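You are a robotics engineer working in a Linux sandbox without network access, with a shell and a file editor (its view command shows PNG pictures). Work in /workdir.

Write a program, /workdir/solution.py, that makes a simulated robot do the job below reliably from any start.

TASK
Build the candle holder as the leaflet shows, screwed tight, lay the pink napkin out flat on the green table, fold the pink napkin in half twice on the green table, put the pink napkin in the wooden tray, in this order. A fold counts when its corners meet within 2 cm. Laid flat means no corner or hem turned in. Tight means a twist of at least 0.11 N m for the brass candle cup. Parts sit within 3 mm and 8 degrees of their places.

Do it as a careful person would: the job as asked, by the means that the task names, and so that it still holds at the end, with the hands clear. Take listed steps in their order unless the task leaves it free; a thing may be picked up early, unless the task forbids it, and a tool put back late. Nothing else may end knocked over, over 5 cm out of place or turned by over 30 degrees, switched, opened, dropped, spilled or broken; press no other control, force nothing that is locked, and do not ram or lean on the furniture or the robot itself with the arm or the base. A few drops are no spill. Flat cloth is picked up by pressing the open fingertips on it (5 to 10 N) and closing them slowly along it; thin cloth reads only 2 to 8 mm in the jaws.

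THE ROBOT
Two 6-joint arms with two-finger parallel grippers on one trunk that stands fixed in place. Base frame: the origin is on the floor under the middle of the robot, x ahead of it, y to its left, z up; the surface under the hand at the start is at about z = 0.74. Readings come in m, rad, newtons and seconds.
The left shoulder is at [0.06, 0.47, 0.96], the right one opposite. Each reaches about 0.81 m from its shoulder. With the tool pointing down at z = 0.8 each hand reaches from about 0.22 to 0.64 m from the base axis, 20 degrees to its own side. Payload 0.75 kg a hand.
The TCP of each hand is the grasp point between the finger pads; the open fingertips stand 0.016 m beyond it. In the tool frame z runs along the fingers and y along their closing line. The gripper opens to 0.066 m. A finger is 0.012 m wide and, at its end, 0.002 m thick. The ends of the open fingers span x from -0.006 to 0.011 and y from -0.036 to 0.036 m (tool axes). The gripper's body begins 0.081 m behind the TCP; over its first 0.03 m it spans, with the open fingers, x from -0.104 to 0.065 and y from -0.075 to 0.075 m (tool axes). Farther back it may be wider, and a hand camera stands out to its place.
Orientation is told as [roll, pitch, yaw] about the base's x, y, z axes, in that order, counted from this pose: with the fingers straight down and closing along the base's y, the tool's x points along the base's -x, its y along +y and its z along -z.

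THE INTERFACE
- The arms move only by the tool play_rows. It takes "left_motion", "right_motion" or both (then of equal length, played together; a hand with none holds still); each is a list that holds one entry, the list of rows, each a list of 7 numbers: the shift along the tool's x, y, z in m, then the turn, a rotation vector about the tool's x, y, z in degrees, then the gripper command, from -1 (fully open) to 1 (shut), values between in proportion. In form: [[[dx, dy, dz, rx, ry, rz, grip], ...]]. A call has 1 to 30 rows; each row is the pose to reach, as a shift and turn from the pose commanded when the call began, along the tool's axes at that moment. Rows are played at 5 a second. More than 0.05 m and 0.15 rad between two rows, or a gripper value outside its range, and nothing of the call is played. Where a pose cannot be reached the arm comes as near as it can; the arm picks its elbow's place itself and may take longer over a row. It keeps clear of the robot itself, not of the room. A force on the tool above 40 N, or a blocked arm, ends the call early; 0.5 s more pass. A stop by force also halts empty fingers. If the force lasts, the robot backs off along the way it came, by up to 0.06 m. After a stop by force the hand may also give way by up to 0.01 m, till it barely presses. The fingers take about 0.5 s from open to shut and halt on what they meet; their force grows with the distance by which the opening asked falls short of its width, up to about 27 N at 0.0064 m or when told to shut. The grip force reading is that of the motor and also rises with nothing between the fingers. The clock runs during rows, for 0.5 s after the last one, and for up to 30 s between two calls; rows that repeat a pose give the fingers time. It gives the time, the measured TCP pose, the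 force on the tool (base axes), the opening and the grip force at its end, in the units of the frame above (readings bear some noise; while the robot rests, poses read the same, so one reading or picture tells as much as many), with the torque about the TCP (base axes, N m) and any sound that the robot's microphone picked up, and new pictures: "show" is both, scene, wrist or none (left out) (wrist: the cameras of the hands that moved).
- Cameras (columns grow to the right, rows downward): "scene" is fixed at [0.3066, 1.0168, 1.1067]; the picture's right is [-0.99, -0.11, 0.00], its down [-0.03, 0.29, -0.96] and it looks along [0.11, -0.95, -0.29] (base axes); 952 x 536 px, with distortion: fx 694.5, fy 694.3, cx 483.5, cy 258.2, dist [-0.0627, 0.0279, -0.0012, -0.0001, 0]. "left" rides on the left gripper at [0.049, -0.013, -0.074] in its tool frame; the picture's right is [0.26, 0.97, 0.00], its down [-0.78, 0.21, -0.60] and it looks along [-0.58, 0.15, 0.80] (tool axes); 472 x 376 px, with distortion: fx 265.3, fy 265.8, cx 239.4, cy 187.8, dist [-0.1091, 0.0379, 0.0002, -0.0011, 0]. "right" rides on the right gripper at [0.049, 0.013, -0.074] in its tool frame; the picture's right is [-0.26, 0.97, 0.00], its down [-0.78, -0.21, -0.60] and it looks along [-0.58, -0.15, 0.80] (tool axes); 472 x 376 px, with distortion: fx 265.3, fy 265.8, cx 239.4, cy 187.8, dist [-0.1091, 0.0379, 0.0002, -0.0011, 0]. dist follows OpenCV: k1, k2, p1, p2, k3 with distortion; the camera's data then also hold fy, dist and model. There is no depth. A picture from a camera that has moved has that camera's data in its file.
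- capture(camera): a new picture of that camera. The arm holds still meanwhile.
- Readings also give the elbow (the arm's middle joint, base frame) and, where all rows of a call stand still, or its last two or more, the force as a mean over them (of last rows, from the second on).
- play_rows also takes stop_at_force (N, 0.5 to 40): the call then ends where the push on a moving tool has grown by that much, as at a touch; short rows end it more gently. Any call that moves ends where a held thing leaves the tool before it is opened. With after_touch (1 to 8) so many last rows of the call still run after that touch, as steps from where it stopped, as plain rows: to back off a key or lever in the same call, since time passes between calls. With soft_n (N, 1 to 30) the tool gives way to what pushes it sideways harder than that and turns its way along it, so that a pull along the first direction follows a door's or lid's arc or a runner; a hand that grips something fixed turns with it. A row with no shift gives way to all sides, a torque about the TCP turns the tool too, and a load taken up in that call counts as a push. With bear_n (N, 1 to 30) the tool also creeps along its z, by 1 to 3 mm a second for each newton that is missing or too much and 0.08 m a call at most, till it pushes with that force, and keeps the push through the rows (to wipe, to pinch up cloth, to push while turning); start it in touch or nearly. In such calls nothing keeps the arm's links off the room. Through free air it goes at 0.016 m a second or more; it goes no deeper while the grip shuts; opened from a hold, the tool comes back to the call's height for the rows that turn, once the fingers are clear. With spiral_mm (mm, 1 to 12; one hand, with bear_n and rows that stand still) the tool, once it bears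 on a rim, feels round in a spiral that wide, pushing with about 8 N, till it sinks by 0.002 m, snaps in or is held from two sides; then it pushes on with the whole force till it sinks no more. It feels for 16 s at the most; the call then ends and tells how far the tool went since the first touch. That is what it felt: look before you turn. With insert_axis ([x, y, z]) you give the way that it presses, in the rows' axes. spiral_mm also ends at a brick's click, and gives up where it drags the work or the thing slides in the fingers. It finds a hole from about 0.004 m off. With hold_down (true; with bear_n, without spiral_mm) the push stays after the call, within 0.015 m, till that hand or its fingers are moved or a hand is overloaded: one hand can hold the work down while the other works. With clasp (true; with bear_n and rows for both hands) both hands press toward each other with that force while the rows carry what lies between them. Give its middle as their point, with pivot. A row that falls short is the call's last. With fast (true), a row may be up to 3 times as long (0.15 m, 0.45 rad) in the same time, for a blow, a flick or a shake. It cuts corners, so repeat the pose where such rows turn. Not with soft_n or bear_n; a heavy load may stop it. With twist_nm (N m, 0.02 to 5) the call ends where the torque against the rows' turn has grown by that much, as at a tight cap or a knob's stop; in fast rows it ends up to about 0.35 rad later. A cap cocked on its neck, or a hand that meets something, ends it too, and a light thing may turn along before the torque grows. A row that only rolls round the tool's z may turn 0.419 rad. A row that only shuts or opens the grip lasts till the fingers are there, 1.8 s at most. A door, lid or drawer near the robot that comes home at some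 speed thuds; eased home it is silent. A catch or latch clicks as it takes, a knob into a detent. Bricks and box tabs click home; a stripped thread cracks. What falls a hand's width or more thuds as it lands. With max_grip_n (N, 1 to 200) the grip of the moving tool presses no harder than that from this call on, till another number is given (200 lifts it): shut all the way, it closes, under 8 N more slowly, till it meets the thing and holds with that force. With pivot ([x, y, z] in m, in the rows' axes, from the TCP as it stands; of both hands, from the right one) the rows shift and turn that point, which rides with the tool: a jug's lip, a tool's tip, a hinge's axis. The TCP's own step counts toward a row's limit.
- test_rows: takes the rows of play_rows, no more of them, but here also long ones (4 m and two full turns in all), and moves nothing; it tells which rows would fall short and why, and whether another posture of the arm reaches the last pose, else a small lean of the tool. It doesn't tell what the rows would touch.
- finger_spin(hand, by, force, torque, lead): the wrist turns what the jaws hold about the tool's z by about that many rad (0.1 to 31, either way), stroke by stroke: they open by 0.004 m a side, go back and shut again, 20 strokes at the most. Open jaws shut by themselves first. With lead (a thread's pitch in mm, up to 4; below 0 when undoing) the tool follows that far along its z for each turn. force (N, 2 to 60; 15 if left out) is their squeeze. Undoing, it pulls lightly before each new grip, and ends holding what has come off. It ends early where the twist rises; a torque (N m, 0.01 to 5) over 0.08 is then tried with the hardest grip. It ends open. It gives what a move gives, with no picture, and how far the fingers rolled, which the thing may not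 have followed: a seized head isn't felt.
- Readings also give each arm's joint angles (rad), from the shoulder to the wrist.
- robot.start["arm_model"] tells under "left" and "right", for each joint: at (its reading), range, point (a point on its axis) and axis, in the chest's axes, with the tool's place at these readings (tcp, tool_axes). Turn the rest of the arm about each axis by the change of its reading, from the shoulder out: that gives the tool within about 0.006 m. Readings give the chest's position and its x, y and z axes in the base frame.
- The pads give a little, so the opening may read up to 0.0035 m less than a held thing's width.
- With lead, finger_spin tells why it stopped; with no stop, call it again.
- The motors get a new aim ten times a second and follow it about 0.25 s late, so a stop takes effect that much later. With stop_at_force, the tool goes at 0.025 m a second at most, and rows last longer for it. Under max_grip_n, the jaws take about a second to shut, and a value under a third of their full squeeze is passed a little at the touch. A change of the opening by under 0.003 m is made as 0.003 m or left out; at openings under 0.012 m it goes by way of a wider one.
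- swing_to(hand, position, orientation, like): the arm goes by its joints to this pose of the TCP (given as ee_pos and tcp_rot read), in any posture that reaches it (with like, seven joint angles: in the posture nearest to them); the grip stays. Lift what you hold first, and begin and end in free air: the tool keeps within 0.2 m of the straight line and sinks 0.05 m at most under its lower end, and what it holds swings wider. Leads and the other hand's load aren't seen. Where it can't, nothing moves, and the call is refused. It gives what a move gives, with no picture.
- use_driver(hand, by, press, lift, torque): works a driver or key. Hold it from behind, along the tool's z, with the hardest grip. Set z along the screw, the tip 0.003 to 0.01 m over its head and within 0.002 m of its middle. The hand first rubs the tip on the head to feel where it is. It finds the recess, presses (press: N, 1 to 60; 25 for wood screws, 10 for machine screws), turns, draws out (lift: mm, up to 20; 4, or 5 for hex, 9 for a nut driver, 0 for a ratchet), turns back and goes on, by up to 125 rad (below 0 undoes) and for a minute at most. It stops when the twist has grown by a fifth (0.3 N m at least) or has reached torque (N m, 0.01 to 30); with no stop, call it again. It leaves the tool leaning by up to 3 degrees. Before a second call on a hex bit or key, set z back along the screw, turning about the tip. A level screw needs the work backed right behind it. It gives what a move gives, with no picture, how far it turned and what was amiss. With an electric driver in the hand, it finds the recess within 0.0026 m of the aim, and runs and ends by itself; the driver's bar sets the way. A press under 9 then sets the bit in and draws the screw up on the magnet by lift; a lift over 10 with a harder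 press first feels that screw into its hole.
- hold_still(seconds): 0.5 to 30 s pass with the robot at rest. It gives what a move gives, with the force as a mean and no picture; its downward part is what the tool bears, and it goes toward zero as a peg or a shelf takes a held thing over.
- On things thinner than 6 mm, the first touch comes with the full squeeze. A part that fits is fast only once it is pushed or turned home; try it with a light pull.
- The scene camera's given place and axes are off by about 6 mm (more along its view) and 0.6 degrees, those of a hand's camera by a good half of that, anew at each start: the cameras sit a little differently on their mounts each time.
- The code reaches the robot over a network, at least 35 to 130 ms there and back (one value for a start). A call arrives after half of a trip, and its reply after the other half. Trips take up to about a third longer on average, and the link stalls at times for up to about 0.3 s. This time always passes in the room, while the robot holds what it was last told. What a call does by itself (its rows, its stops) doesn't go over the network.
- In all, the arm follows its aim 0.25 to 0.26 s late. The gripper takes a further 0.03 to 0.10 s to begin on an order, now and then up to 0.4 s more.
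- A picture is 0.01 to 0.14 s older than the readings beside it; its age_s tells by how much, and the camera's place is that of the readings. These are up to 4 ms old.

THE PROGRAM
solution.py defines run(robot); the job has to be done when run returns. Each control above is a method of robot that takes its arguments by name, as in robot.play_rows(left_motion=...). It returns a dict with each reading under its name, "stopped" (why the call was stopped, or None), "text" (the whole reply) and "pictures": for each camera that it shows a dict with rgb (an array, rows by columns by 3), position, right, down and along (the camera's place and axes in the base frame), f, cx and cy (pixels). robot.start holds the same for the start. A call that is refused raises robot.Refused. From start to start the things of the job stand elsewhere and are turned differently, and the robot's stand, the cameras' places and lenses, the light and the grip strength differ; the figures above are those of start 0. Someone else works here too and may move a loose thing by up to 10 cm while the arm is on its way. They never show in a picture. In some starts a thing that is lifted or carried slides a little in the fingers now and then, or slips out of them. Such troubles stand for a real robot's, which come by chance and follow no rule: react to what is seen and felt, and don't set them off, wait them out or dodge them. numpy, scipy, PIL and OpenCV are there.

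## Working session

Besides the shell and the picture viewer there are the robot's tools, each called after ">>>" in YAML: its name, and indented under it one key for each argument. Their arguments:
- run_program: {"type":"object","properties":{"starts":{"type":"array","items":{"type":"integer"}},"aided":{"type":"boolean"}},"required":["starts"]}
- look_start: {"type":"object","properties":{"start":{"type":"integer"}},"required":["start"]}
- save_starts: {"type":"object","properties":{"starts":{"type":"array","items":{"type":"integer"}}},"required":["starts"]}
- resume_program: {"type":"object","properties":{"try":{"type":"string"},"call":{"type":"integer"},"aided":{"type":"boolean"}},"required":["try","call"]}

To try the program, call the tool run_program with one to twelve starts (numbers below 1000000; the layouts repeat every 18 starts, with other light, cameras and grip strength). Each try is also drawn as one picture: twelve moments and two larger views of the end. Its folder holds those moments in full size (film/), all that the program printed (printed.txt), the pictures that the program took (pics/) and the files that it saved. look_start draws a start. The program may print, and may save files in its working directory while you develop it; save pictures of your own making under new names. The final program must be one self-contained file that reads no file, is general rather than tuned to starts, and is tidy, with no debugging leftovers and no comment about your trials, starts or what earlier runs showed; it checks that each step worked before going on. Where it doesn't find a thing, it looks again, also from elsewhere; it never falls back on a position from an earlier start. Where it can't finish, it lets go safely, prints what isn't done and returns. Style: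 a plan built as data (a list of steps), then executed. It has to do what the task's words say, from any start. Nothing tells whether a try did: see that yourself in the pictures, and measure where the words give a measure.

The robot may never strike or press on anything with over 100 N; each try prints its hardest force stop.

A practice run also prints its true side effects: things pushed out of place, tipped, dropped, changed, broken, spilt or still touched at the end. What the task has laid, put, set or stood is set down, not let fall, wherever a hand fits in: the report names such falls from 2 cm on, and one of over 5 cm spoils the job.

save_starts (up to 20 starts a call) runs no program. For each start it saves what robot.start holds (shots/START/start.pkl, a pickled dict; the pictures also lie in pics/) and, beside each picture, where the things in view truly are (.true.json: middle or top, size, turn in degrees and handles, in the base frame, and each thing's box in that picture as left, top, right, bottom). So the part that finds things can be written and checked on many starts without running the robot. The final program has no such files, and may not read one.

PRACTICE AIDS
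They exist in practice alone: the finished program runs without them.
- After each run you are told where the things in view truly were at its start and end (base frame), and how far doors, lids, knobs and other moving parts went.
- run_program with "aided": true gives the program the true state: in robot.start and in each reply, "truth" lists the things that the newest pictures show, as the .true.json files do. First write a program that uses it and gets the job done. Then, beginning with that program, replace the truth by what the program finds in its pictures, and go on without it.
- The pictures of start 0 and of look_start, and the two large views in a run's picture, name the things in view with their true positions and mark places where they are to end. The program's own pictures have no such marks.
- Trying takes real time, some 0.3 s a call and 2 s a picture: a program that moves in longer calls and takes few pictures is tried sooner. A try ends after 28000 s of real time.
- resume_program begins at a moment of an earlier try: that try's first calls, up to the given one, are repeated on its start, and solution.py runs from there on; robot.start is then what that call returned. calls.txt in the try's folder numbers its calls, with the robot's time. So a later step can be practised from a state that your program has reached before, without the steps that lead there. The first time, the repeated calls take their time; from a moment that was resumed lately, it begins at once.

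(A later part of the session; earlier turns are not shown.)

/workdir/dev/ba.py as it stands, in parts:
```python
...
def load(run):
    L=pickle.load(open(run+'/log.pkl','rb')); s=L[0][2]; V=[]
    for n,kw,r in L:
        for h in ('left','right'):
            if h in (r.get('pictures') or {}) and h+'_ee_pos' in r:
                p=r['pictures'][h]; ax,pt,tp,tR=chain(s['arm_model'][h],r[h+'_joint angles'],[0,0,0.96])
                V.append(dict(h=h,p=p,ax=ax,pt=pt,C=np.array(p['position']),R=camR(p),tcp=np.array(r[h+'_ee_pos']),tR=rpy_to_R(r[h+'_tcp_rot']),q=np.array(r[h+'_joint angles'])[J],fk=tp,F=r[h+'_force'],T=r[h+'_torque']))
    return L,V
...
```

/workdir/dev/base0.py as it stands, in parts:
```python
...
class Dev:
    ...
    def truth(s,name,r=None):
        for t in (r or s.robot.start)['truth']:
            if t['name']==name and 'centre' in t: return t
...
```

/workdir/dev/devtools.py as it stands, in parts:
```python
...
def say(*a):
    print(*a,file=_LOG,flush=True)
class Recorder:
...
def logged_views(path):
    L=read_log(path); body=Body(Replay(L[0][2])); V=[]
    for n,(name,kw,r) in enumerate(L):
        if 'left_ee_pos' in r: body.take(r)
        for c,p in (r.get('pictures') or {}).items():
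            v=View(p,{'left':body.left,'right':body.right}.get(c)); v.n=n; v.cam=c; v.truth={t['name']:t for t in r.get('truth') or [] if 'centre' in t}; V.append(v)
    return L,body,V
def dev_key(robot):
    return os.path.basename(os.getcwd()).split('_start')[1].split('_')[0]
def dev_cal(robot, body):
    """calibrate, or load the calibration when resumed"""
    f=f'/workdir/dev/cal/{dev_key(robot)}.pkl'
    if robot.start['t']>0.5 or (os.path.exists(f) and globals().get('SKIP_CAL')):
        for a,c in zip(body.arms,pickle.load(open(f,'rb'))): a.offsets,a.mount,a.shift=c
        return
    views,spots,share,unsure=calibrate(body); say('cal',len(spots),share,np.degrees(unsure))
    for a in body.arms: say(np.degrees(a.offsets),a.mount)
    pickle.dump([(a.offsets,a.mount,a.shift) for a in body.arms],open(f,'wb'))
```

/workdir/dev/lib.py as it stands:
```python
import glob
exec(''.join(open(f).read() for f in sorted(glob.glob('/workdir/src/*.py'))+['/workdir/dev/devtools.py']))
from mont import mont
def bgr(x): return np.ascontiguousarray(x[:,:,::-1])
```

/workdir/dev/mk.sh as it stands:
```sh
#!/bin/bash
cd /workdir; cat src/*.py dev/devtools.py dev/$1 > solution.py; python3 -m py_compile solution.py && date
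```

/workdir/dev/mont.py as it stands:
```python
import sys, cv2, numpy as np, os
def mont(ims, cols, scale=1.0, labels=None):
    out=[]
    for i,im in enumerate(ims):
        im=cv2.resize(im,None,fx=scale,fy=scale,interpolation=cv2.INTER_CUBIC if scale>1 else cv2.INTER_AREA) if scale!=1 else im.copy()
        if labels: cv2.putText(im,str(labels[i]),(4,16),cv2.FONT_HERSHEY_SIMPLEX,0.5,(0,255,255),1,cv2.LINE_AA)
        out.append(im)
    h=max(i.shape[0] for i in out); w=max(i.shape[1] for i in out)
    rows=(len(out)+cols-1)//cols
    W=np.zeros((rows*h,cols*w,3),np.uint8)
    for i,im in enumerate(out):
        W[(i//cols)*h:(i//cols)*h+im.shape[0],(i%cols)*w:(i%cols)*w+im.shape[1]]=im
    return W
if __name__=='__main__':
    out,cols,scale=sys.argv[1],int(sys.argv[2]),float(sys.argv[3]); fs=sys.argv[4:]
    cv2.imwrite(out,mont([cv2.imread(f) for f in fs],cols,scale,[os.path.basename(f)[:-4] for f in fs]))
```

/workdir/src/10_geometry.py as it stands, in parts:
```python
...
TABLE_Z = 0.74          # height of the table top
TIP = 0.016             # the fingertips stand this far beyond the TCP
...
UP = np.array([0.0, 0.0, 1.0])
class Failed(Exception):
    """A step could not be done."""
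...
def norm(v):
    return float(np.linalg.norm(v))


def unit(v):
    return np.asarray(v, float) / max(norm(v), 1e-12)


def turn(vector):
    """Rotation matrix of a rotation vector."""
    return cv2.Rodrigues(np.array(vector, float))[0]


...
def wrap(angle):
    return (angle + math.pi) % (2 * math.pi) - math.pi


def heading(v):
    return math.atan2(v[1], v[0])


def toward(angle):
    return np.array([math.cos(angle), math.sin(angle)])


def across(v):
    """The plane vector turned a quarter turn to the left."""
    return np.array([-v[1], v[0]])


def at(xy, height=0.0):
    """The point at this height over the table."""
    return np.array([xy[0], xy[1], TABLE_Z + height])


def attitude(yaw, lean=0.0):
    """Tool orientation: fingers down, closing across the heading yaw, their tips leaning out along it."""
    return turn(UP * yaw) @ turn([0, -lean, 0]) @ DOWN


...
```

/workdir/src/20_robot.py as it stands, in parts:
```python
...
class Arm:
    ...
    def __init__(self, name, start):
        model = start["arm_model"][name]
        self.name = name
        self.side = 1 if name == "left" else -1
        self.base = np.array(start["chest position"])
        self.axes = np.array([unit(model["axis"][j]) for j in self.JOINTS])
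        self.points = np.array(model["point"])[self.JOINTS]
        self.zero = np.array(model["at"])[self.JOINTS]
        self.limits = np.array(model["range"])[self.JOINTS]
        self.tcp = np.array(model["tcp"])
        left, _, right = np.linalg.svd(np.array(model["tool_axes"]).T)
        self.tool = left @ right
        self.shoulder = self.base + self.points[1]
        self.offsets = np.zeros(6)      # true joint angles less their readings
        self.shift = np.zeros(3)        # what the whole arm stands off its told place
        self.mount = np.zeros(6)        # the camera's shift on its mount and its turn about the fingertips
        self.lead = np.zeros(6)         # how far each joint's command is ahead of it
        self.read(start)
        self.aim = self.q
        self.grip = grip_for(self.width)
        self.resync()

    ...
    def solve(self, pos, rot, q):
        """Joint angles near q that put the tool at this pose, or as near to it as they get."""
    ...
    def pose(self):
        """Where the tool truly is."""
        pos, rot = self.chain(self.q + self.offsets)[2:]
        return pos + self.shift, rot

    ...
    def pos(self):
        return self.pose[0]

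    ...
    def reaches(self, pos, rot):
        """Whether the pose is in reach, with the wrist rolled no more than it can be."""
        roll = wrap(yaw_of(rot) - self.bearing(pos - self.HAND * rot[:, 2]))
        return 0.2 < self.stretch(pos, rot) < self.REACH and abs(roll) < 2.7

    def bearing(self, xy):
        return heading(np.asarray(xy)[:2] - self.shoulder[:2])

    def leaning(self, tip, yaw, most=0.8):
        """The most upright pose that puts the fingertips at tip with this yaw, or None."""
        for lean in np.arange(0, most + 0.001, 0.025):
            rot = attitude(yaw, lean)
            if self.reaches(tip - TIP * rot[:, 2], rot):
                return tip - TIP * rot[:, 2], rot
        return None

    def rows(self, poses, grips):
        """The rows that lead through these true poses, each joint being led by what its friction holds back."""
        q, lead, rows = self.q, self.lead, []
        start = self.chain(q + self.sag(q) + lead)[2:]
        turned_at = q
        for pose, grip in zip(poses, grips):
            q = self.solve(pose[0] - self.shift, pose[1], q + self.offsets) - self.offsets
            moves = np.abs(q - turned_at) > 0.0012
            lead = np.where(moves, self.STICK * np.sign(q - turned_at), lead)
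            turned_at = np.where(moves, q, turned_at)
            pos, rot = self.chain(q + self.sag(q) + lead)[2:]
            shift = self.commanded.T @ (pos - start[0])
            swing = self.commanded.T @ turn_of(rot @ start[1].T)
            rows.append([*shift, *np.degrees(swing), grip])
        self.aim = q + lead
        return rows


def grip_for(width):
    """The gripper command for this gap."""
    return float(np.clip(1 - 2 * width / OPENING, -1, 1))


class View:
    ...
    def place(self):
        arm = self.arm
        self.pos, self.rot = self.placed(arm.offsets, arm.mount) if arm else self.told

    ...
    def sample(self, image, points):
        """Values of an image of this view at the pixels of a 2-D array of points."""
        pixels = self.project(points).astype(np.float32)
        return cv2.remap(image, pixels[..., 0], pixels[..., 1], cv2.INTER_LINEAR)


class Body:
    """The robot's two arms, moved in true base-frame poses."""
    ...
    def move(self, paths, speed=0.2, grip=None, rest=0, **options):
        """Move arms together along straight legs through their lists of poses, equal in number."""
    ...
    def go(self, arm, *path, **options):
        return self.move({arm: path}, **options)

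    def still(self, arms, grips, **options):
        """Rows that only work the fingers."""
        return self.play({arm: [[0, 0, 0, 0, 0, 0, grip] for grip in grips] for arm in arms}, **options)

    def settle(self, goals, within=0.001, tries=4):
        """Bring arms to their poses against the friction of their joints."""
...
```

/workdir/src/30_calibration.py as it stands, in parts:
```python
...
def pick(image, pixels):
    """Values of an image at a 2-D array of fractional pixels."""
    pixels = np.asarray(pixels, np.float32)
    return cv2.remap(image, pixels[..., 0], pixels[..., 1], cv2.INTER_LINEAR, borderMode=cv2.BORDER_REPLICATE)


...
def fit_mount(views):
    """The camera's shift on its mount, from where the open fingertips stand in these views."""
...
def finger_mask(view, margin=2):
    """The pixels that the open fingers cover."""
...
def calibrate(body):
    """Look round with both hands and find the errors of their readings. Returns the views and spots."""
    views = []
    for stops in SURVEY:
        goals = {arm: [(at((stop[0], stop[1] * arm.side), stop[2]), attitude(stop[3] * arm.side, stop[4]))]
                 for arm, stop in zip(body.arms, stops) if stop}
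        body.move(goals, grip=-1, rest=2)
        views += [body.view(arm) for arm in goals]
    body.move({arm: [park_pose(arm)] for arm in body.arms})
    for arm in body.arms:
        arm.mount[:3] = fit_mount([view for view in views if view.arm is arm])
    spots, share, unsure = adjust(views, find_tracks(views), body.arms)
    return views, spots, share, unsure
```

View /workdir/v/a.png

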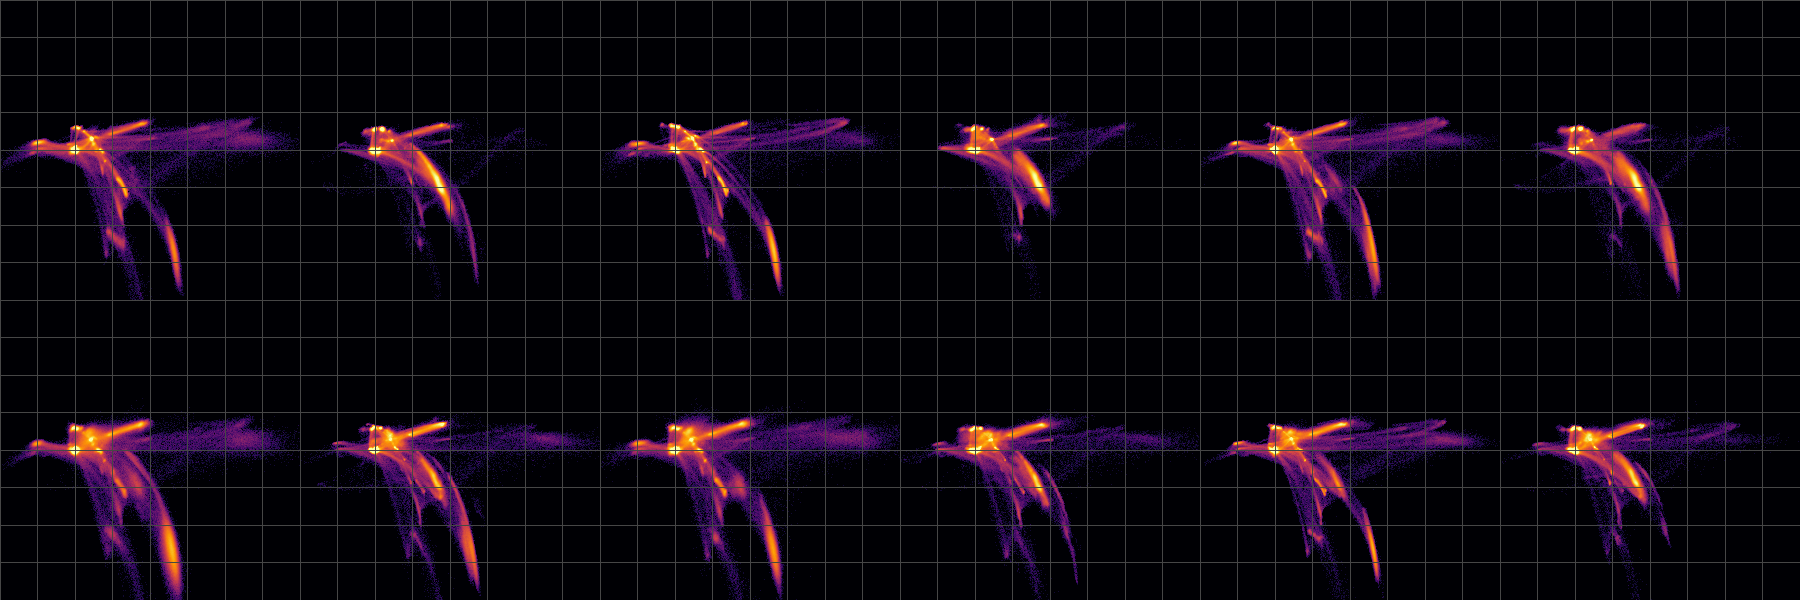

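```bash
cd /workdir; cat > src/40_seeing.py <<'E'
# --------------------------------------------------------------------------------------------
# Seeing: colours, and the table top from above
# --------------------------------------------------------------------------------------------

def log_colour(rgb):
    """Red over green, blue over green and brightness, as logarithms."""
    logs = np.log(cv2.GaussianBlur(rgb.astype(np.float32), (0, 0), 0.6) + 4)
    return np.stack([logs[..., 0] - logs[..., 1], logs[..., 2] - logs[..., 1], logs.mean(2)], -1)


def table_colour(views):
    """The log colour of the green table, as the camera of these views renders it."""
    modes = []
    for view in views:
        colours = log_colour(view.rgb)[~finger_mask(view, 4)]
        colours = colours[(colours[:, :2].sum(1) < -0.04) & (colours[:, 2] > np.percentile(colours[:, 2], 30))]
        if len(colours) > 5000:
            counts, reds, blues = np.histogram2d(colours[:, 0], colours[:, 1], 100, [[-0.5, 0.5]] * 2)
            i, j = np.unravel_index(cv2.GaussianBlur(counts, (0, 0), 1.5).argmax(), counts.shape)
            near = np.linalg.norm(colours[:, :2] - [reds[i] + 0.005, blues[j] + 0.005], axis=1) < 0.04
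            modes.append(np.median(colours[near], 0))
    if not modes:
        raise Failed("the green table is not in view")
    return np.median(modes, 0).astype(np.float32)


def tint_of(view):
    """The view's log colours less those of the table."""
    return log_colour(view.rgb) - view.arm.table


def near_colour(tint, first, last, within):
    """Which pixels lie within this distance of the stretch of hues from first to last."""
    line = np.subtract(last, first)
    share = np.clip((tint[..., :2] - first) @ line / max(line @ line, 1e-9), 0, 1)
    return np.linalg.norm(tint[..., :2] - first - share[..., None] * line, axis=-1) < within


def is_table(tint):
    return near_colour(tint, (0, 0), (0.02, 0), 0.07) & (tint[..., 2] > -0.9)


def is_pink(tint):
    return near_colour(tint, (0.38, 0.16), (0.5, 0.19), 0.065)


def is_cloth(tint):
    return near_colour(tint, (0.15, 0.07), (0.52, 0.19), 0.075) & (tint[..., 0] > 0.095) & (tint[..., 2] > -1.2)


def disc(radius):
    return cv2.getStructuringElement(cv2.MORPH_ELLIPSE, (2 * radius + 1,) * 2)


def grown(mask, radius):
    """The mask grown by this many pixels, or shrunk if they are below zero."""
    return (cv2.dilate if radius > 0 else cv2.erode)(mask.astype(np.uint8), disc(abs(radius))) > 0


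class Map:
    """A square of a level over the table as seen from above; rows run along x and columns along y."""

    def __init__(self, views, centre, half, height=0.001, step=0.001):
        self.step, self.origin = step, np.asarray(centre)[:2] - half
        count = round(2 * half / step)
        self.xy = self.origin + step * np.stack(np.mgrid[:count, :count], -1)
        points = np.dstack([self.xy, np.full((count, count), TABLE_Z + height)])
        self.tints = np.array([view.sample(tint_of(view), points) for view in views])
        self.seen = np.array([view.sample((~finger_mask(view, 4)).astype(np.float32), points) > 0.99 for view in views])
        sharpness = np.array([(view.pos[2] - TABLE_Z) / np.linalg.norm(points - view.pos, axis=-1) ** 3 for view in views])
        self.best = (sharpness * self.seen).argmax(0)
        self.tint = np.take_along_axis(self.tints, self.best[None, ..., None], 0)[0]
        self.known = self.seen.any(0)

    def anywhere(self, test):
        """The pixels that pass a colour test in at least one view."""
        return (test(self.tints) & self.seen).any(0)

    def read(self, image, xy):
        """Values of an image of this map at an array of places."""
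        pixels = (np.asarray(xy) - self.origin)[..., ::-1] / self.step
        values = pick(np.asarray(image, np.float32), pixels.reshape(1, -1, 2))
        return values.reshape(pixels.shape[:-1] + np.shape(image)[2:])

    def outline(self, mask):
        """The places along the rim of the mask's largest patch, counterclockwise, one step apart."""
        contours = cv2.findContours(mask.astype(np.uint8), cv2.RETR_EXTERNAL, cv2.CHAIN_APPROX_NONE)[0]
        rim = self.origin + self.step * max(contours, key=cv2.contourArea)[:, 0, ::-1]
        if cv2.contourArea(rim.astype(np.float32), True) < 0:
            rim = rim[::-1]
        rim = sum(np.roll(rim, k, 0) for k in range(-2, 3)) / 5
        rim = np.r_[rim, rim[:1]]
        way = np.r_[0, np.cumsum(np.linalg.norm(np.diff(rim, axis=0), axis=1))]
        return np.stack([np.interp(np.arange(0, way[-1], self.step), way, rim[:, k]) for k in (0, 1)], 1)


E
cat > src/60_napkin_seeing.py <<'E'
# --------------------------------------------------------------------------------------------
# Seeing the napkin
# --------------------------------------------------------------------------------------------

SIDE = 0.28             # of the napkin
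CHECK = 0.04            # the spacing of its white lines


class Corner:
    """A corner of the napkin's outline, with the directions of its two sides: the second lies left of the first."""

    def __init__(self, xy, first, second, index):
        self.xy, self.first, self.second, self.index = xy, first, second, index
        self.score = 0.0

    @property
    def inward(self):
        return unit(self.first + self.second)


class Napkin:
    """The napkin as it lies, from views of the hands' cameras."""

    def __init__(self, views, centre, half=0.3):
        self.map = top = Map(views, centre, half)
        pink = grown(grown(top.anywhere(is_pink), -2), 9)
        mask = grown(grown(pink & top.anywhere(is_cloth), 3), -3) & ~top.anywhere(is_table)
        mask = grown(grown(mask, -2), 2)
        if mask.sum() < 3000:
            raise Failed("the napkin is not in view")
        self.rim = top.outline(mask)
        self.mask = np.zeros(mask.shape, np.uint8)
        cv2.fillPoly(self.mask, [np.round((self.rim - top.origin)[:, ::-1] / top.step).astype(np.int32)], 1)
        self.area = self.mask.sum() * top.step ** 2
        self.centre = top.xy[self.mask > 0].mean(0)
        self.whole = top.read(grown(top.known, -3), self.rim).mean() > 0.99
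        self.depth = cv2.distanceTransform(self.mask, cv2.DIST_L2, 5) * top.step
        self.corners = self.find_corners()

    def find_corners(self):
        """The sharp turns of the outline, scored by how much they look like a true corner lying flat."""
        rim, corners = self.rim, []
        ahead, behind = np.roll(rim, -18, 0) - rim, rim - np.roll(rim, 18, 0)
        bend = wrap(np.arctan2(ahead[:, 1], ahead[:, 0]) - np.arctan2(behind[:, 1], behind[:, 0]))
        peak = bend >= np.max([np.roll(bend, k) for k in range(-12, 13)], 0)
        for index in np.flatnonzero(peak & (bend > 0.7)):
            lines = []
            for way in (1, -1):
                points = rim[(index + way * np.arange(5, 34)) % len(rim)]
                direction = np.linalg.svd(points - points.mean(0), full_matrices=False)[2][0]
                lines.append((points.mean(0), direction * np.sign(direction @ (points[-1] - points[0]))))
            (a, first), (b, second) = lines
            xy = rim[index]
            if across(first) @ second > 0.6:
                xy = a + first * np.linalg.solve(np.c_[first, -second], b - a)[0]
            corner = Corner(xy if norm(xy - rim[index]) < 0.01 else rim[index], first, second, index)
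            corner.score = self.likeness(corner) * math.exp(-(first @ second / 0.4) ** 2)
            corners.append(corner)
        return sorted(corners, key=lambda corner: -corner.score)

    def likeness(self, corner):
        """How well the white lines near a corner run along both of its sides, as they do at a hem."""
        steps = np.arange(0.002, 0.056, 0.002)
        u, v = np.meshgrid(steps, steps, indexing="ij")
        places = corner.xy + u[..., None] * corner.first + v[..., None] * corner.second
        best = 0.0
        for tint, seen in zip(self.map.tints, self.map.seen):
            if self.map.read(seen, places).mean() < 0.97:
                continue
            white = -np.clip(self.map.read(tint[..., 0], places), 0.15, 0.55)
            lines = [np.exp(-(((steps - shift + CHECK / 2) % CHECK - CHECK / 2) / 0.0035) ** 2)
                     for shift in np.arange(-0.002, 0.008, 0.002)]
            for a in lines:
                for b in lines:
                    best = max(best, np.corrcoef(np.maximum.outer(a, b).ravel(), white.ravel())[0, 1])
        return best


E
python3 - <<'E'
p='/workdir/src/30_calibration.py'; s=open(p).read()
s=s.replace('''        arm.mount[:3] = fit_mount([view for view in views if view.arm is arm])
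''','''        own = [view for view in views if view.arm is arm]
        arm.mount[:3] = fit_mount(own)
        arm.table = table_colour(own)
''')
open(p,'w').write(s)
p='/workdir/src/20_robot.py'; s=open(p).read()
s=s.replace('''        self.lead = np''','''        self.table = np.zeros(3)        # the table's colour in the camera
        self.lead = np''')
open(p,'w').write(s)
p='/workdir/dev/devtools.py'; s=open(p).read()
s=s.replace("a.offsets,a.mount,a.shift=c","a.offsets,a.mount,a.shift,a.table=c").replace("[(a.offsets,a.mount,a.shift) for","[(a.offsets,a.mount,a.shift,a.table) for")
s+='''def load_cal(body,key,V=()):
    for a,c in zip(body.arms,pickle.load(open(f'/workdir/dev/cal/{key}.pkl','rb'))): a.offsets,a.mount,a.shift,a.table=c
    for v in V: v.place()
def map_image(top):
    t=top.tint; g=t[...,2]-(t[...,0]+t[...,1])/3
    im=np.clip(np.exp(np.dstack([g+t[...,1]-0.1,g,g+t[...,0]-0.1]))*150,0,255).astype(np.uint8)*top.known[...,None].astype(np.uint8)
    return np.ascontiguousarray(im[::-1,::-1])
def map_px(top,xy):
    p=(np.asarray(xy)[...,:2]-top.origin)/top.step; n=len(top.xy)
    return np.round(np.stack([n-1-p[...,1],n-1-p[...,0]],-1)).astype(np.int32)
def draw_napkin(nap,truth=None,marks=()):
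    top=nap.map; im=map_image(top); P=lambda xy:tuple(int(x) for x in map_px(top,xy))
    cv2.polylines(im,[map_px(top,nap.rim)],True,(255,120,0),1)
    for c in nap.corners:
        for d in (c.first,c.second): cv2.line(im,P(c.xy),P(c.xy+0.02*d),(0,0,0),1)
        cv2.putText(im,f'{c.score:.2f}',P(c.xy-0.02*c.inward+[0,0.012]),0,0.4,(0,0,160),1)
    if truth:
        for k,c in enumerate(truth['own_corners']): cv2.circle(im,P(c),2,(0,255,255),-1); cv2.putText(im,str(k),P(c),0,0.4,(0,255,255),1)
    for m in marks: cv2.circle(im,P(m),3,(0,200,0),-1)
    return im
'''
open(p,'w').write(s)
E
cd dev; cat > t10.py <<'E'
from lib import *
for s in (10,11,13):
    L,body,V=logged_views(f'/workdir/runs/004_start{s}'); c=pickle.load(open(f'/workdir/dev/cal/{s}.pkl','rb')); out=[]
    for a,x in zip(body.arms,c):
        a.offsets,a.mount,a.shift=x[:3]; out.append((*x[:3],table_colour([v for v in V if v.arm is a and 0<v.n<27])))
    pickle.dump(out,open(f'/workdir/dev/cal/{s}.pkl','wb'))
ims=[]
for s in (10,11,13):
    L,body,V=logged_views(f'/workdir/runs/004_start{s}'); load_cal(body,s,V)
    for vs in ([v for v in V if v.n in (2,3,17,20)],V[-3:-1]):
        t=vs[-1].truth.get('pink napkin') or vs[0].truth['pink napkin']; t0=time.time()
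        n=Napkin(vs,t['centre'],0.24); print(time.time()-t0,n.area/SIDE**2,t['lies_open'],n.whole); ims.append(draw_napkin(n,t))
cv2.imwrite('/workdir/v/a.png',mont(ims,3,1.25))
E
python3 t10.py
```

```text
0.6146297454833984 0.4593877551020407 0.35 True
0.29597902297973633 0.40896683673469386 0.32 True
0.5536503791809082 0.39252551020408155 0.31 True
0.2913475036621094 0.3960841836734693 0.32 False
0.5442960262298584 0.4699489795918367 0.36 True
0.2954118251800537 0.4341071428571428 0.37 False
```

View /workdir/v/a.png

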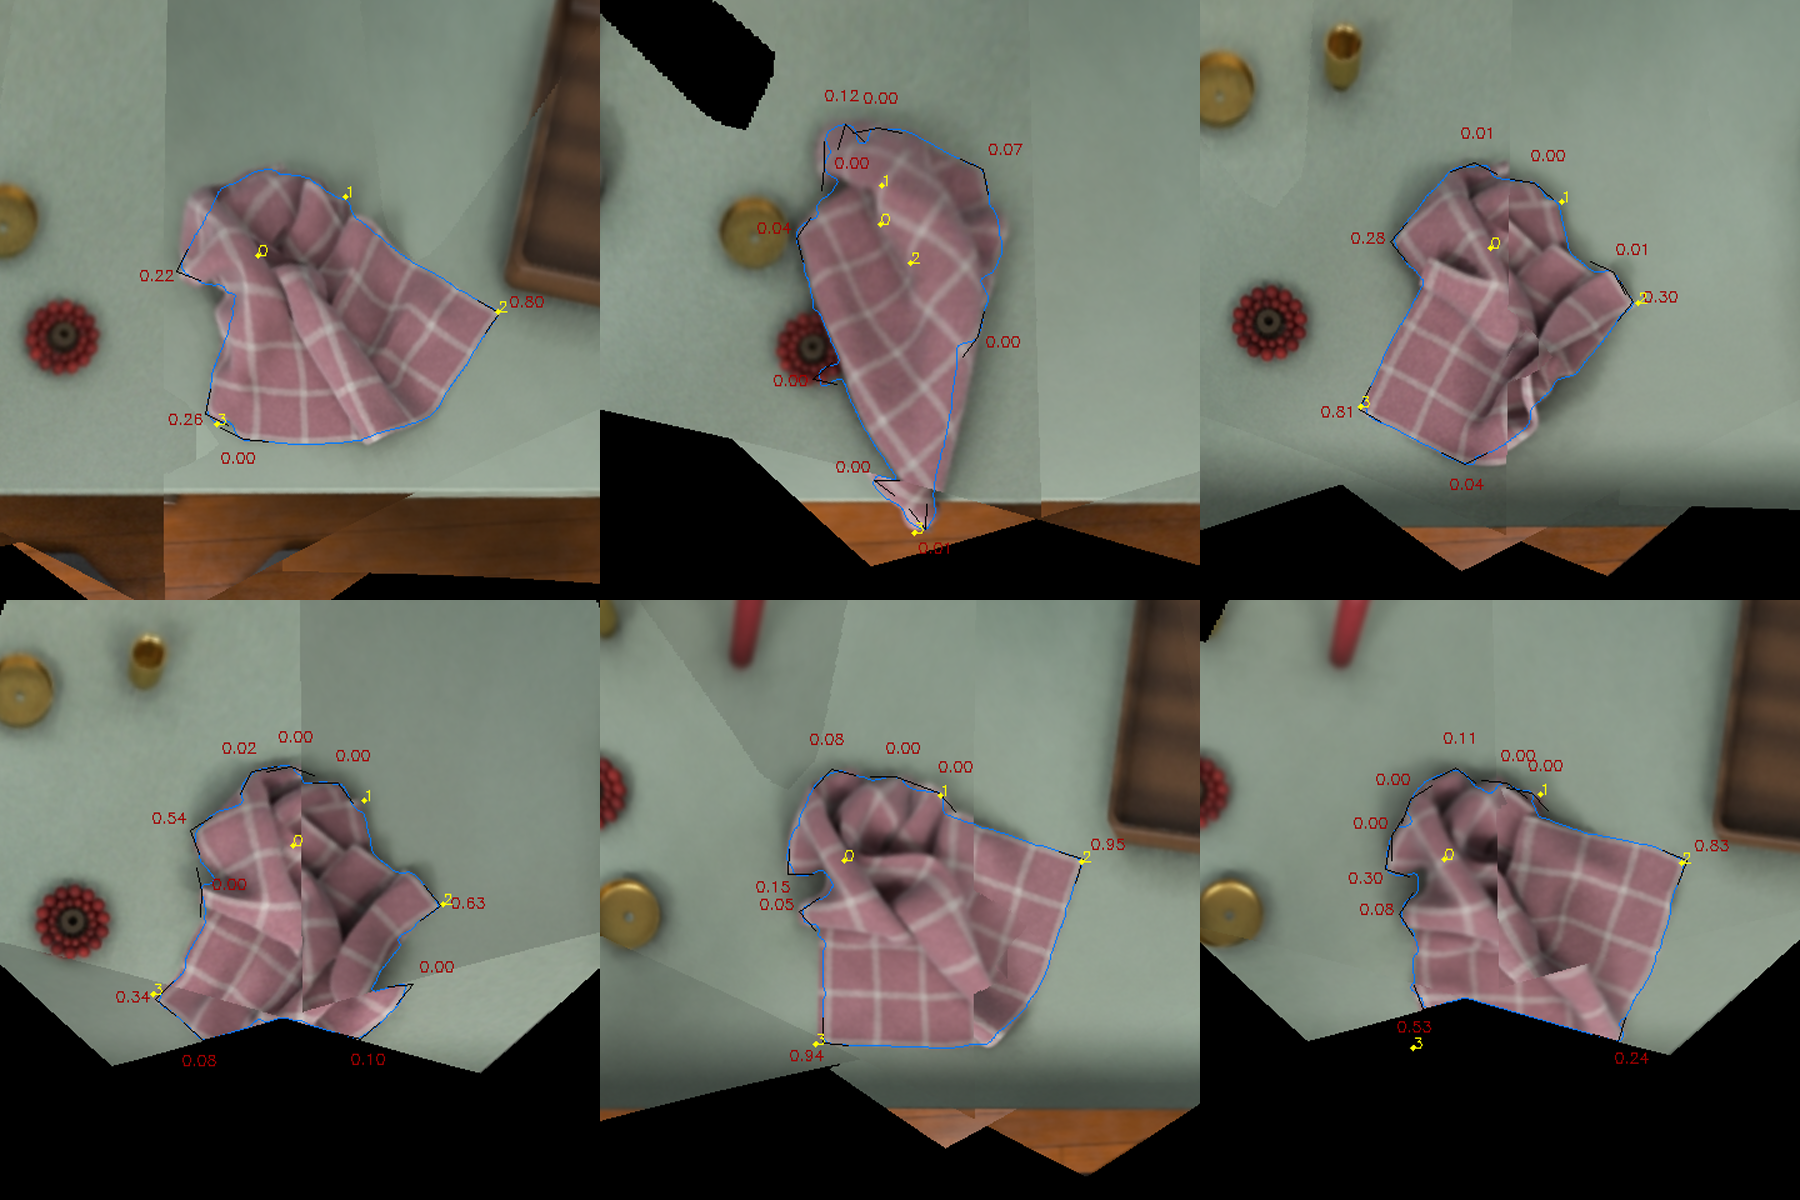

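```bash
cd /workdir; sed -i 's/^SIDE = 0.28 /SIDE = 0.32 /' src/60_napkin_seeing.py; cat >> src/10_geometry.py <<'E'
class Box:
    """A box: its middle, its axes as columns, and its half sizes along them."""

    def __init__(self, middle, axes, half):
        self.middle, self.axes, self.half = np.array(middle, float), np.array(axes, float), np.array(half, float)

    def gap(self, other):
        """The widest slab that fits between the two boxes; below zero where they overlap."""
        normals = np.r_[self.axes.T, other.axes.T, np.cross(self.axes.T[:, None], other.axes.T).reshape(-1, 3)]
        lengths = np.linalg.norm(normals, axis=1)
        normals = normals[lengths > 1e-3] / lengths[lengths > 1e-3, None]
        return float((np.abs(normals @ (other.middle - self.middle)) - np.abs(normals @ self.axes) @ self.half
                      - np.abs(normals @ other.axes) @ other.half).max())


def hand_box(pose):
    """The gripper's body and wrist, with the TCP at this pose."""
    return Box(pose[0] + pose[1] @ [-0.0195, 0, -0.135], pose[1], [0.0845, 0.075, 0.06])


def raised(pose, height):
    return pose[0] + UP * height, pose[1]


E
python3 - <<'E'
p='/workdir/src/20_robot.py'; s=open(p).read()
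s=s.replace('''    def rows(self, poses, grips):''','''    def reaching(self, tip, rot, most=1.25):
        """The pose with the fingertips at tip that is tilted least from rot, outward, to be in reach; or None."""
        hinge = np.r_[-across(toward(self.bearing(tip))), 0]
        for tilt in np.arange(0, most + 0.001, 0.025):
            tilted = turn(hinge * tilt) @ rot
            if self.reaches(tip - TIP * tilted[:, 2], tilted):
                return tip - TIP * tilted[:, 2], tilted
        return None

    def rows(self, poses, grips):''')
s=s.replace('''    @property
    def rot(self):
        return self.pose[1]
''','''    @property
    def rot(self):
        return self.pose[1]

    @property
    def tip(self):
        pos, rot = self.pose
        return pos + TIP * rot[:, 2]
''')
open(p,'w').write(s)
E
cd dev; cat > t11.py <<'E'
from lib import *
import itertools
L,body,V=logged_views('/workdir/runs/004_start13'); load_cal(body,13,V)
base={a:[v for v in V if v.arm is a][1] for a in body.arms}
def fake(a,pose):
    v=base[a]; tcp,tool=v.joints[2:]; import copy; w=copy.copy(v); w.pos=pose[0]+pose[1]@tool.T@(v.told[0]-tcp); w.rot=pose[1]@tool.T@v.told[1]; return w
masks={a:(~finger_mask(base[a],6)).astype(np.float32) for a in body.arms}
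for xc in (0.36,0.5):
    g=np.linspace(-0.2,0.2,41); P=np.stack([xc+g[:,None]+0*g,0*g[:,None]+g,np.full((41,41),TABLE_Z)],-1); res=[]
    for dx,dy,h,yaw,lean in itertools.product((-0.04,-0.08,-0.12,-0.16,-0.2),(0.12,0.16,0.2,0.24),(0.24,0.28,0.32),(0,-0.3,-0.6,-0.9,-1.2,-1.5),(-0.3,-0.15,0,0.15)):
        ps={a:(at((xc+dx,dy*a.side),h),attitude(yaw*a.side,lean)) for a in body.arms}
        if not body.left.reaches(*ps[body.left]) or hand_box(ps[body.left]).gap(hand_box(ps[body.right]))<0.04: continue
        s=[fake(a,ps[a]).sample(masks[a],P)>0.9 for a in body.arms]
        res.append(((s[0]|s[1]).mean()*4+(s[0]&s[1]).mean(),(s[0]|s[1]).mean(),(s[0]&s[1]).mean(),dx,dy,h,yaw,lean))
    res.sort(reverse=True)
    for h in (0.24,0.28,0.32): print(xc,h); print(np.array([r for r in res if r[5]==h][:5]))
E
python3 t11.py
```

```text
0.36 0.24
[[ 4.7454  1.      0.7454 -0.16    0.24    0.24   -1.2    -0.15  ]
 [ 4.7037  1.      0.7037 -0.2     0.24    0.24   -1.2    -0.15  ]
 [ 4.6651  0.9857  0.7222 -0.2     0.2     0.24   -0.9    -0.15  ]
 [ 4.652   0.9691  0.7757 -0.2     0.24    0.24   -0.9    -0.15  ]
 [ 4.6502  1.      0.6502 -0.2     0.24    0.24   -1.2     0.    ]]
0.36 0.28
[[ 4.7722  1.      0.7722 -0.16    0.24    0.28   -1.2    -0.15  ]
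 [ 4.7436  0.9994  0.746  -0.16    0.2     0.28   -1.2    -0.3   ]
 [ 4.7335  0.9738  0.8382 -0.16    0.24    0.28   -1.2    -0.3   ]
 [ 4.7293  1.      0.7293 -0.2     0.24    0.28   -1.2    -0.15  ]
 [ 4.7258  0.9988  0.7305 -0.08    0.24    0.28   -1.5    -0.3   ]]
0.36 0.32
[[ 4.8673  1.      0.8673 -0.16    0.24    0.32   -1.2    -0.3   ]
 [ 4.8358  0.9988  0.8406 -0.2     0.2     0.32   -0.9    -0.3   ]
 [ 4.809   1.      0.809  -0.2     0.24    0.32   -1.2    -0.3   ]
 [ 4.8055  0.9899  0.8459 -0.2     0.24    0.32   -0.9    -0.3   ]
 [ 4.7924  1.      0.7924 -0.16    0.24    0.32   -1.2    -0.15  ]]
0.5 0.24
[[ 4.7454  1.      0.7454 -0.16    0.24    0.24   -1.2    -0.15  ]
 [ 4.7037  1.      0.7037 -0.2     0.24    0.24   -1.2    -0.15  ]
 [ 4.6651  0.9857  0.7222 -0.2     0.2     0.24   -0.9    -0.15  ]
 [ 4.652   0.9691  0.7757 -0.2     0.24    0.24   -0.9    -0.15  ]
 [ 4.6502  1.      0.6502 -0.2     0.24    0.24   -1.2     0.    ]]
0.5 0.28
[[ 4.7722  1.      0.7722 -0.16    0.24    0.28   -1.2    -0.15  ]
 [ 4.7436  0.9994  0.746  -0.16    0.2     0.28   -1.2    -0.3   ]
 [ 4.7335  0.9738  0.8382 -0.16    0.24    0.28   -1.2    -0.3   ]
 [ 4.7293  1.      0.7293 -0.2     0.24    0.28   -1.2    -0.15  ]
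 [ 4.7258  0.9988  0.7305 -0.08    0.24    0.28   -1.5    -0.3   ]]
0.5 0.32
[[ 4.8673  1.      0.8673 -0.16    0.24    0.32   -1.2    -0.3   ]
 [ 4.8358  0.9988  0.8406 -0.2     0.2     0.32   -0.9    -0.3   ]
 [ 4.809   1.      0.809  -0.2     0.24    0.32   -1.2    -0.3   ]
 [ 4.8055  0.9899  0.8459 -0.2     0.24    0.32   -0.9    -0.3   ]
 [ 4.7924  1.      0.7924 -0.16    0.24    0.32   -1.2    -0.15  ]]
```

```bash
cd /workdir; cat > dev/c3.py <<'E'
SKIP_CAL=True
def look(body,centre):
    body.move({a:[(at((max(centre[0]-0.16,0.22),centre[1]+0.24*a.side),0.28),attitude(-1.2*a.side,-0.15))] for a in body.arms},grip=-1,rest=1)
    views=[body.view(a) for a in body.arms]
    n=Napkin(views,centre); t=body.robot.truth['pink napkin']
    cv2.imwrite(f'nap{body.robot.n:03d}.png',draw_napkin(n,t)); say('LOOK',round(n.area/SIDE**2,3),t['lies_open'],t['top_z'],t['own_corners'],[round(c.score,2) for c in n.corners[:4]])
    return n
def pinch(body,arm,pose,gap,force=7):
    body.go(arm,raised(pose,0.006),speed=0.1); body.settle({arm:raised(pose,0.006)},0.002,2)
    ax=(arm.commanded.T@-UP).tolist()
    body.still([arm],[grip_for(gap)]*3,bear_n=force,insert_axis=ax)
    f=arm.force[2]; 
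    w=np.r_[np.arange(gap-0.005,0.012,-0.005),0,0]
    st=body.still([arm],[grip_for(x) for x in w],bear_n=force,insert_axis=ax)
    say('PINCH',arm.name,'F',f,arm.force[2],'w',arm.width,'tip',arm.tip,'aim',pose[0]+TIP*pose[1][:,2],st)
    body.view(arm)
def release(body,arms,gap):
    for arm in arms:
        ax=(arm.commanded.T@-UP).tolist()
        body.still([arm],[1,1]+[grip_for(x) for x in np.r_[np.arange(0.015,gap,0.01),gap]],bear_n=4,insert_axis=ax)
def run(robot):
    robot=Recorder(robot); body=Body(robot); L,R=body.arms
    dev_cal(robot,body); key=int(dev_key(robot)); gap=[0.05,0.06][key%2]
    body.view(); tb=robot.start['truth']; tb=[t for t in tb if t['name']=='green table'][0]['top']
    front,y0=tb[0]-0.33,tb[1]-0.02
    centre=np.array(robot.truth['pink napkin']['centre'][:2])
    for it in range(2):
        n=look(body,centre); best=None
        for a in n.corners:
            for b in n.corners:
                arc=((b.index-a.index)%len(n.rim))*0.001
                if a is b or arc>0.37 or a.xy[1]-b.xy[1]<0.15 : continue
                sc=a.score+b.score+2*min(arc,0.3)
                if best is None or sc>best[0]: best=(sc,a,b,arc)
        if best is None: say('no pair'); return
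        sc,a,b,arc=best; say('PAIR',a.xy,a.score,b.xy,b.score,'arc',arc)
        grips={}
        for arm,c,hem,other in ((L,a,a.first,a.second),(R,b,b.second,b.first)):
            inward=across(hem)*np.sign(across(hem)@other)
            xy=c.xy+inward*(0.008+gap/2)+hem*(0.016+max(0,other@hem)*0.06)
            grips[arm]=(xy,heading(hem))
        opts=[]
        for fl in (0,1):
            for fr in (0,1):
                ps={arm:arm.leaning(at(grips[arm][0]-0.003*toward(grips[arm][1]+f*math.pi)*-1,0.001),grips[arm][1]+f*math.pi) for arm,f in ((L,fl),(R,fr))}
                if None in ps.values(): continue
                g=hand_box(ps[L]).gap(hand_box(ps[R])); opts.append((min(g,0.03)-0.001*(fl+fr),g,fl,fr,ps))
        if not opts: say('no opts'); return
        _,g,fl,fr,ps=max(opts,key=lambda o:o[0]); say('gap',g,fl,fr)
        if g<0.005: return
        body.move({arm:[raised(p,0.10),raised(p,0.03)] for arm,p in ps.items()},grip=grip_for(gap))
        for arm in body.arms: pinch(body,arm,ps[arm],gap)
        yaws={L:-math.pi/2+fl*math.pi,R:math.pi/2+fr*math.pi}
        def both(x,h,sep): return {arm:arm.reaching(at((x,y0+arm.side*sep/2),h),attitude(yaws[arm])) for arm in body.arms}
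        def path(*ps): return {arm:[p[arm] for p in ps] for arm in body.arms}
        body.move({arm:[raised(arm.pose,0.05)] for arm in body.arms},speed=0.1,grip=1); say('W',L.width,R.width)
        sep=max(norm(L.tip-R.tip),0.235)
        body.move(path(both(front+0.15,0.30,min(sep,0.27))),speed=0.15); body.view(); say('W',L.width,R.width)
        for sep in (0.27,0.285,0.295)+((0.305,0.315) if it and key%3==0 else ()):
            body.move(path(both(front+0.15,0.30,sep)),speed=0.05); say('STRETCH',sep,round(L.tip[1]-R.tip[1],4),L.force,R.force,L.width,R.width)
        body.view(); say(robot.truth['pink napkin']['own_corners'])
        sep=0.285
        body.move(path(both(front+0.26,0.31,sep),both(front+0.37,0.30,sep)),speed=0.15,rest=2); body.view()
        xe=front+0.02+0.008+gap/2
        body.move(path(*[both(front+0.37+(xe-front-0.37)*s,0.285+(0.02-0.285)*s,sep) for s in (0.1,0.25,0.5,0.75,1)],both(xe,0.008,sep)),speed=0.12); body.view()
        release(body,body.arms,gap)
        body.move({arm:[raised(arm.pose,0.08)] for arm in body.arms},speed=0.15)
        centre=np.array([front+0.18,y0])
    look(body,centre)
E
sh dev/mk.sh c3.py
```

```text
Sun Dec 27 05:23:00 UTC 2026
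```

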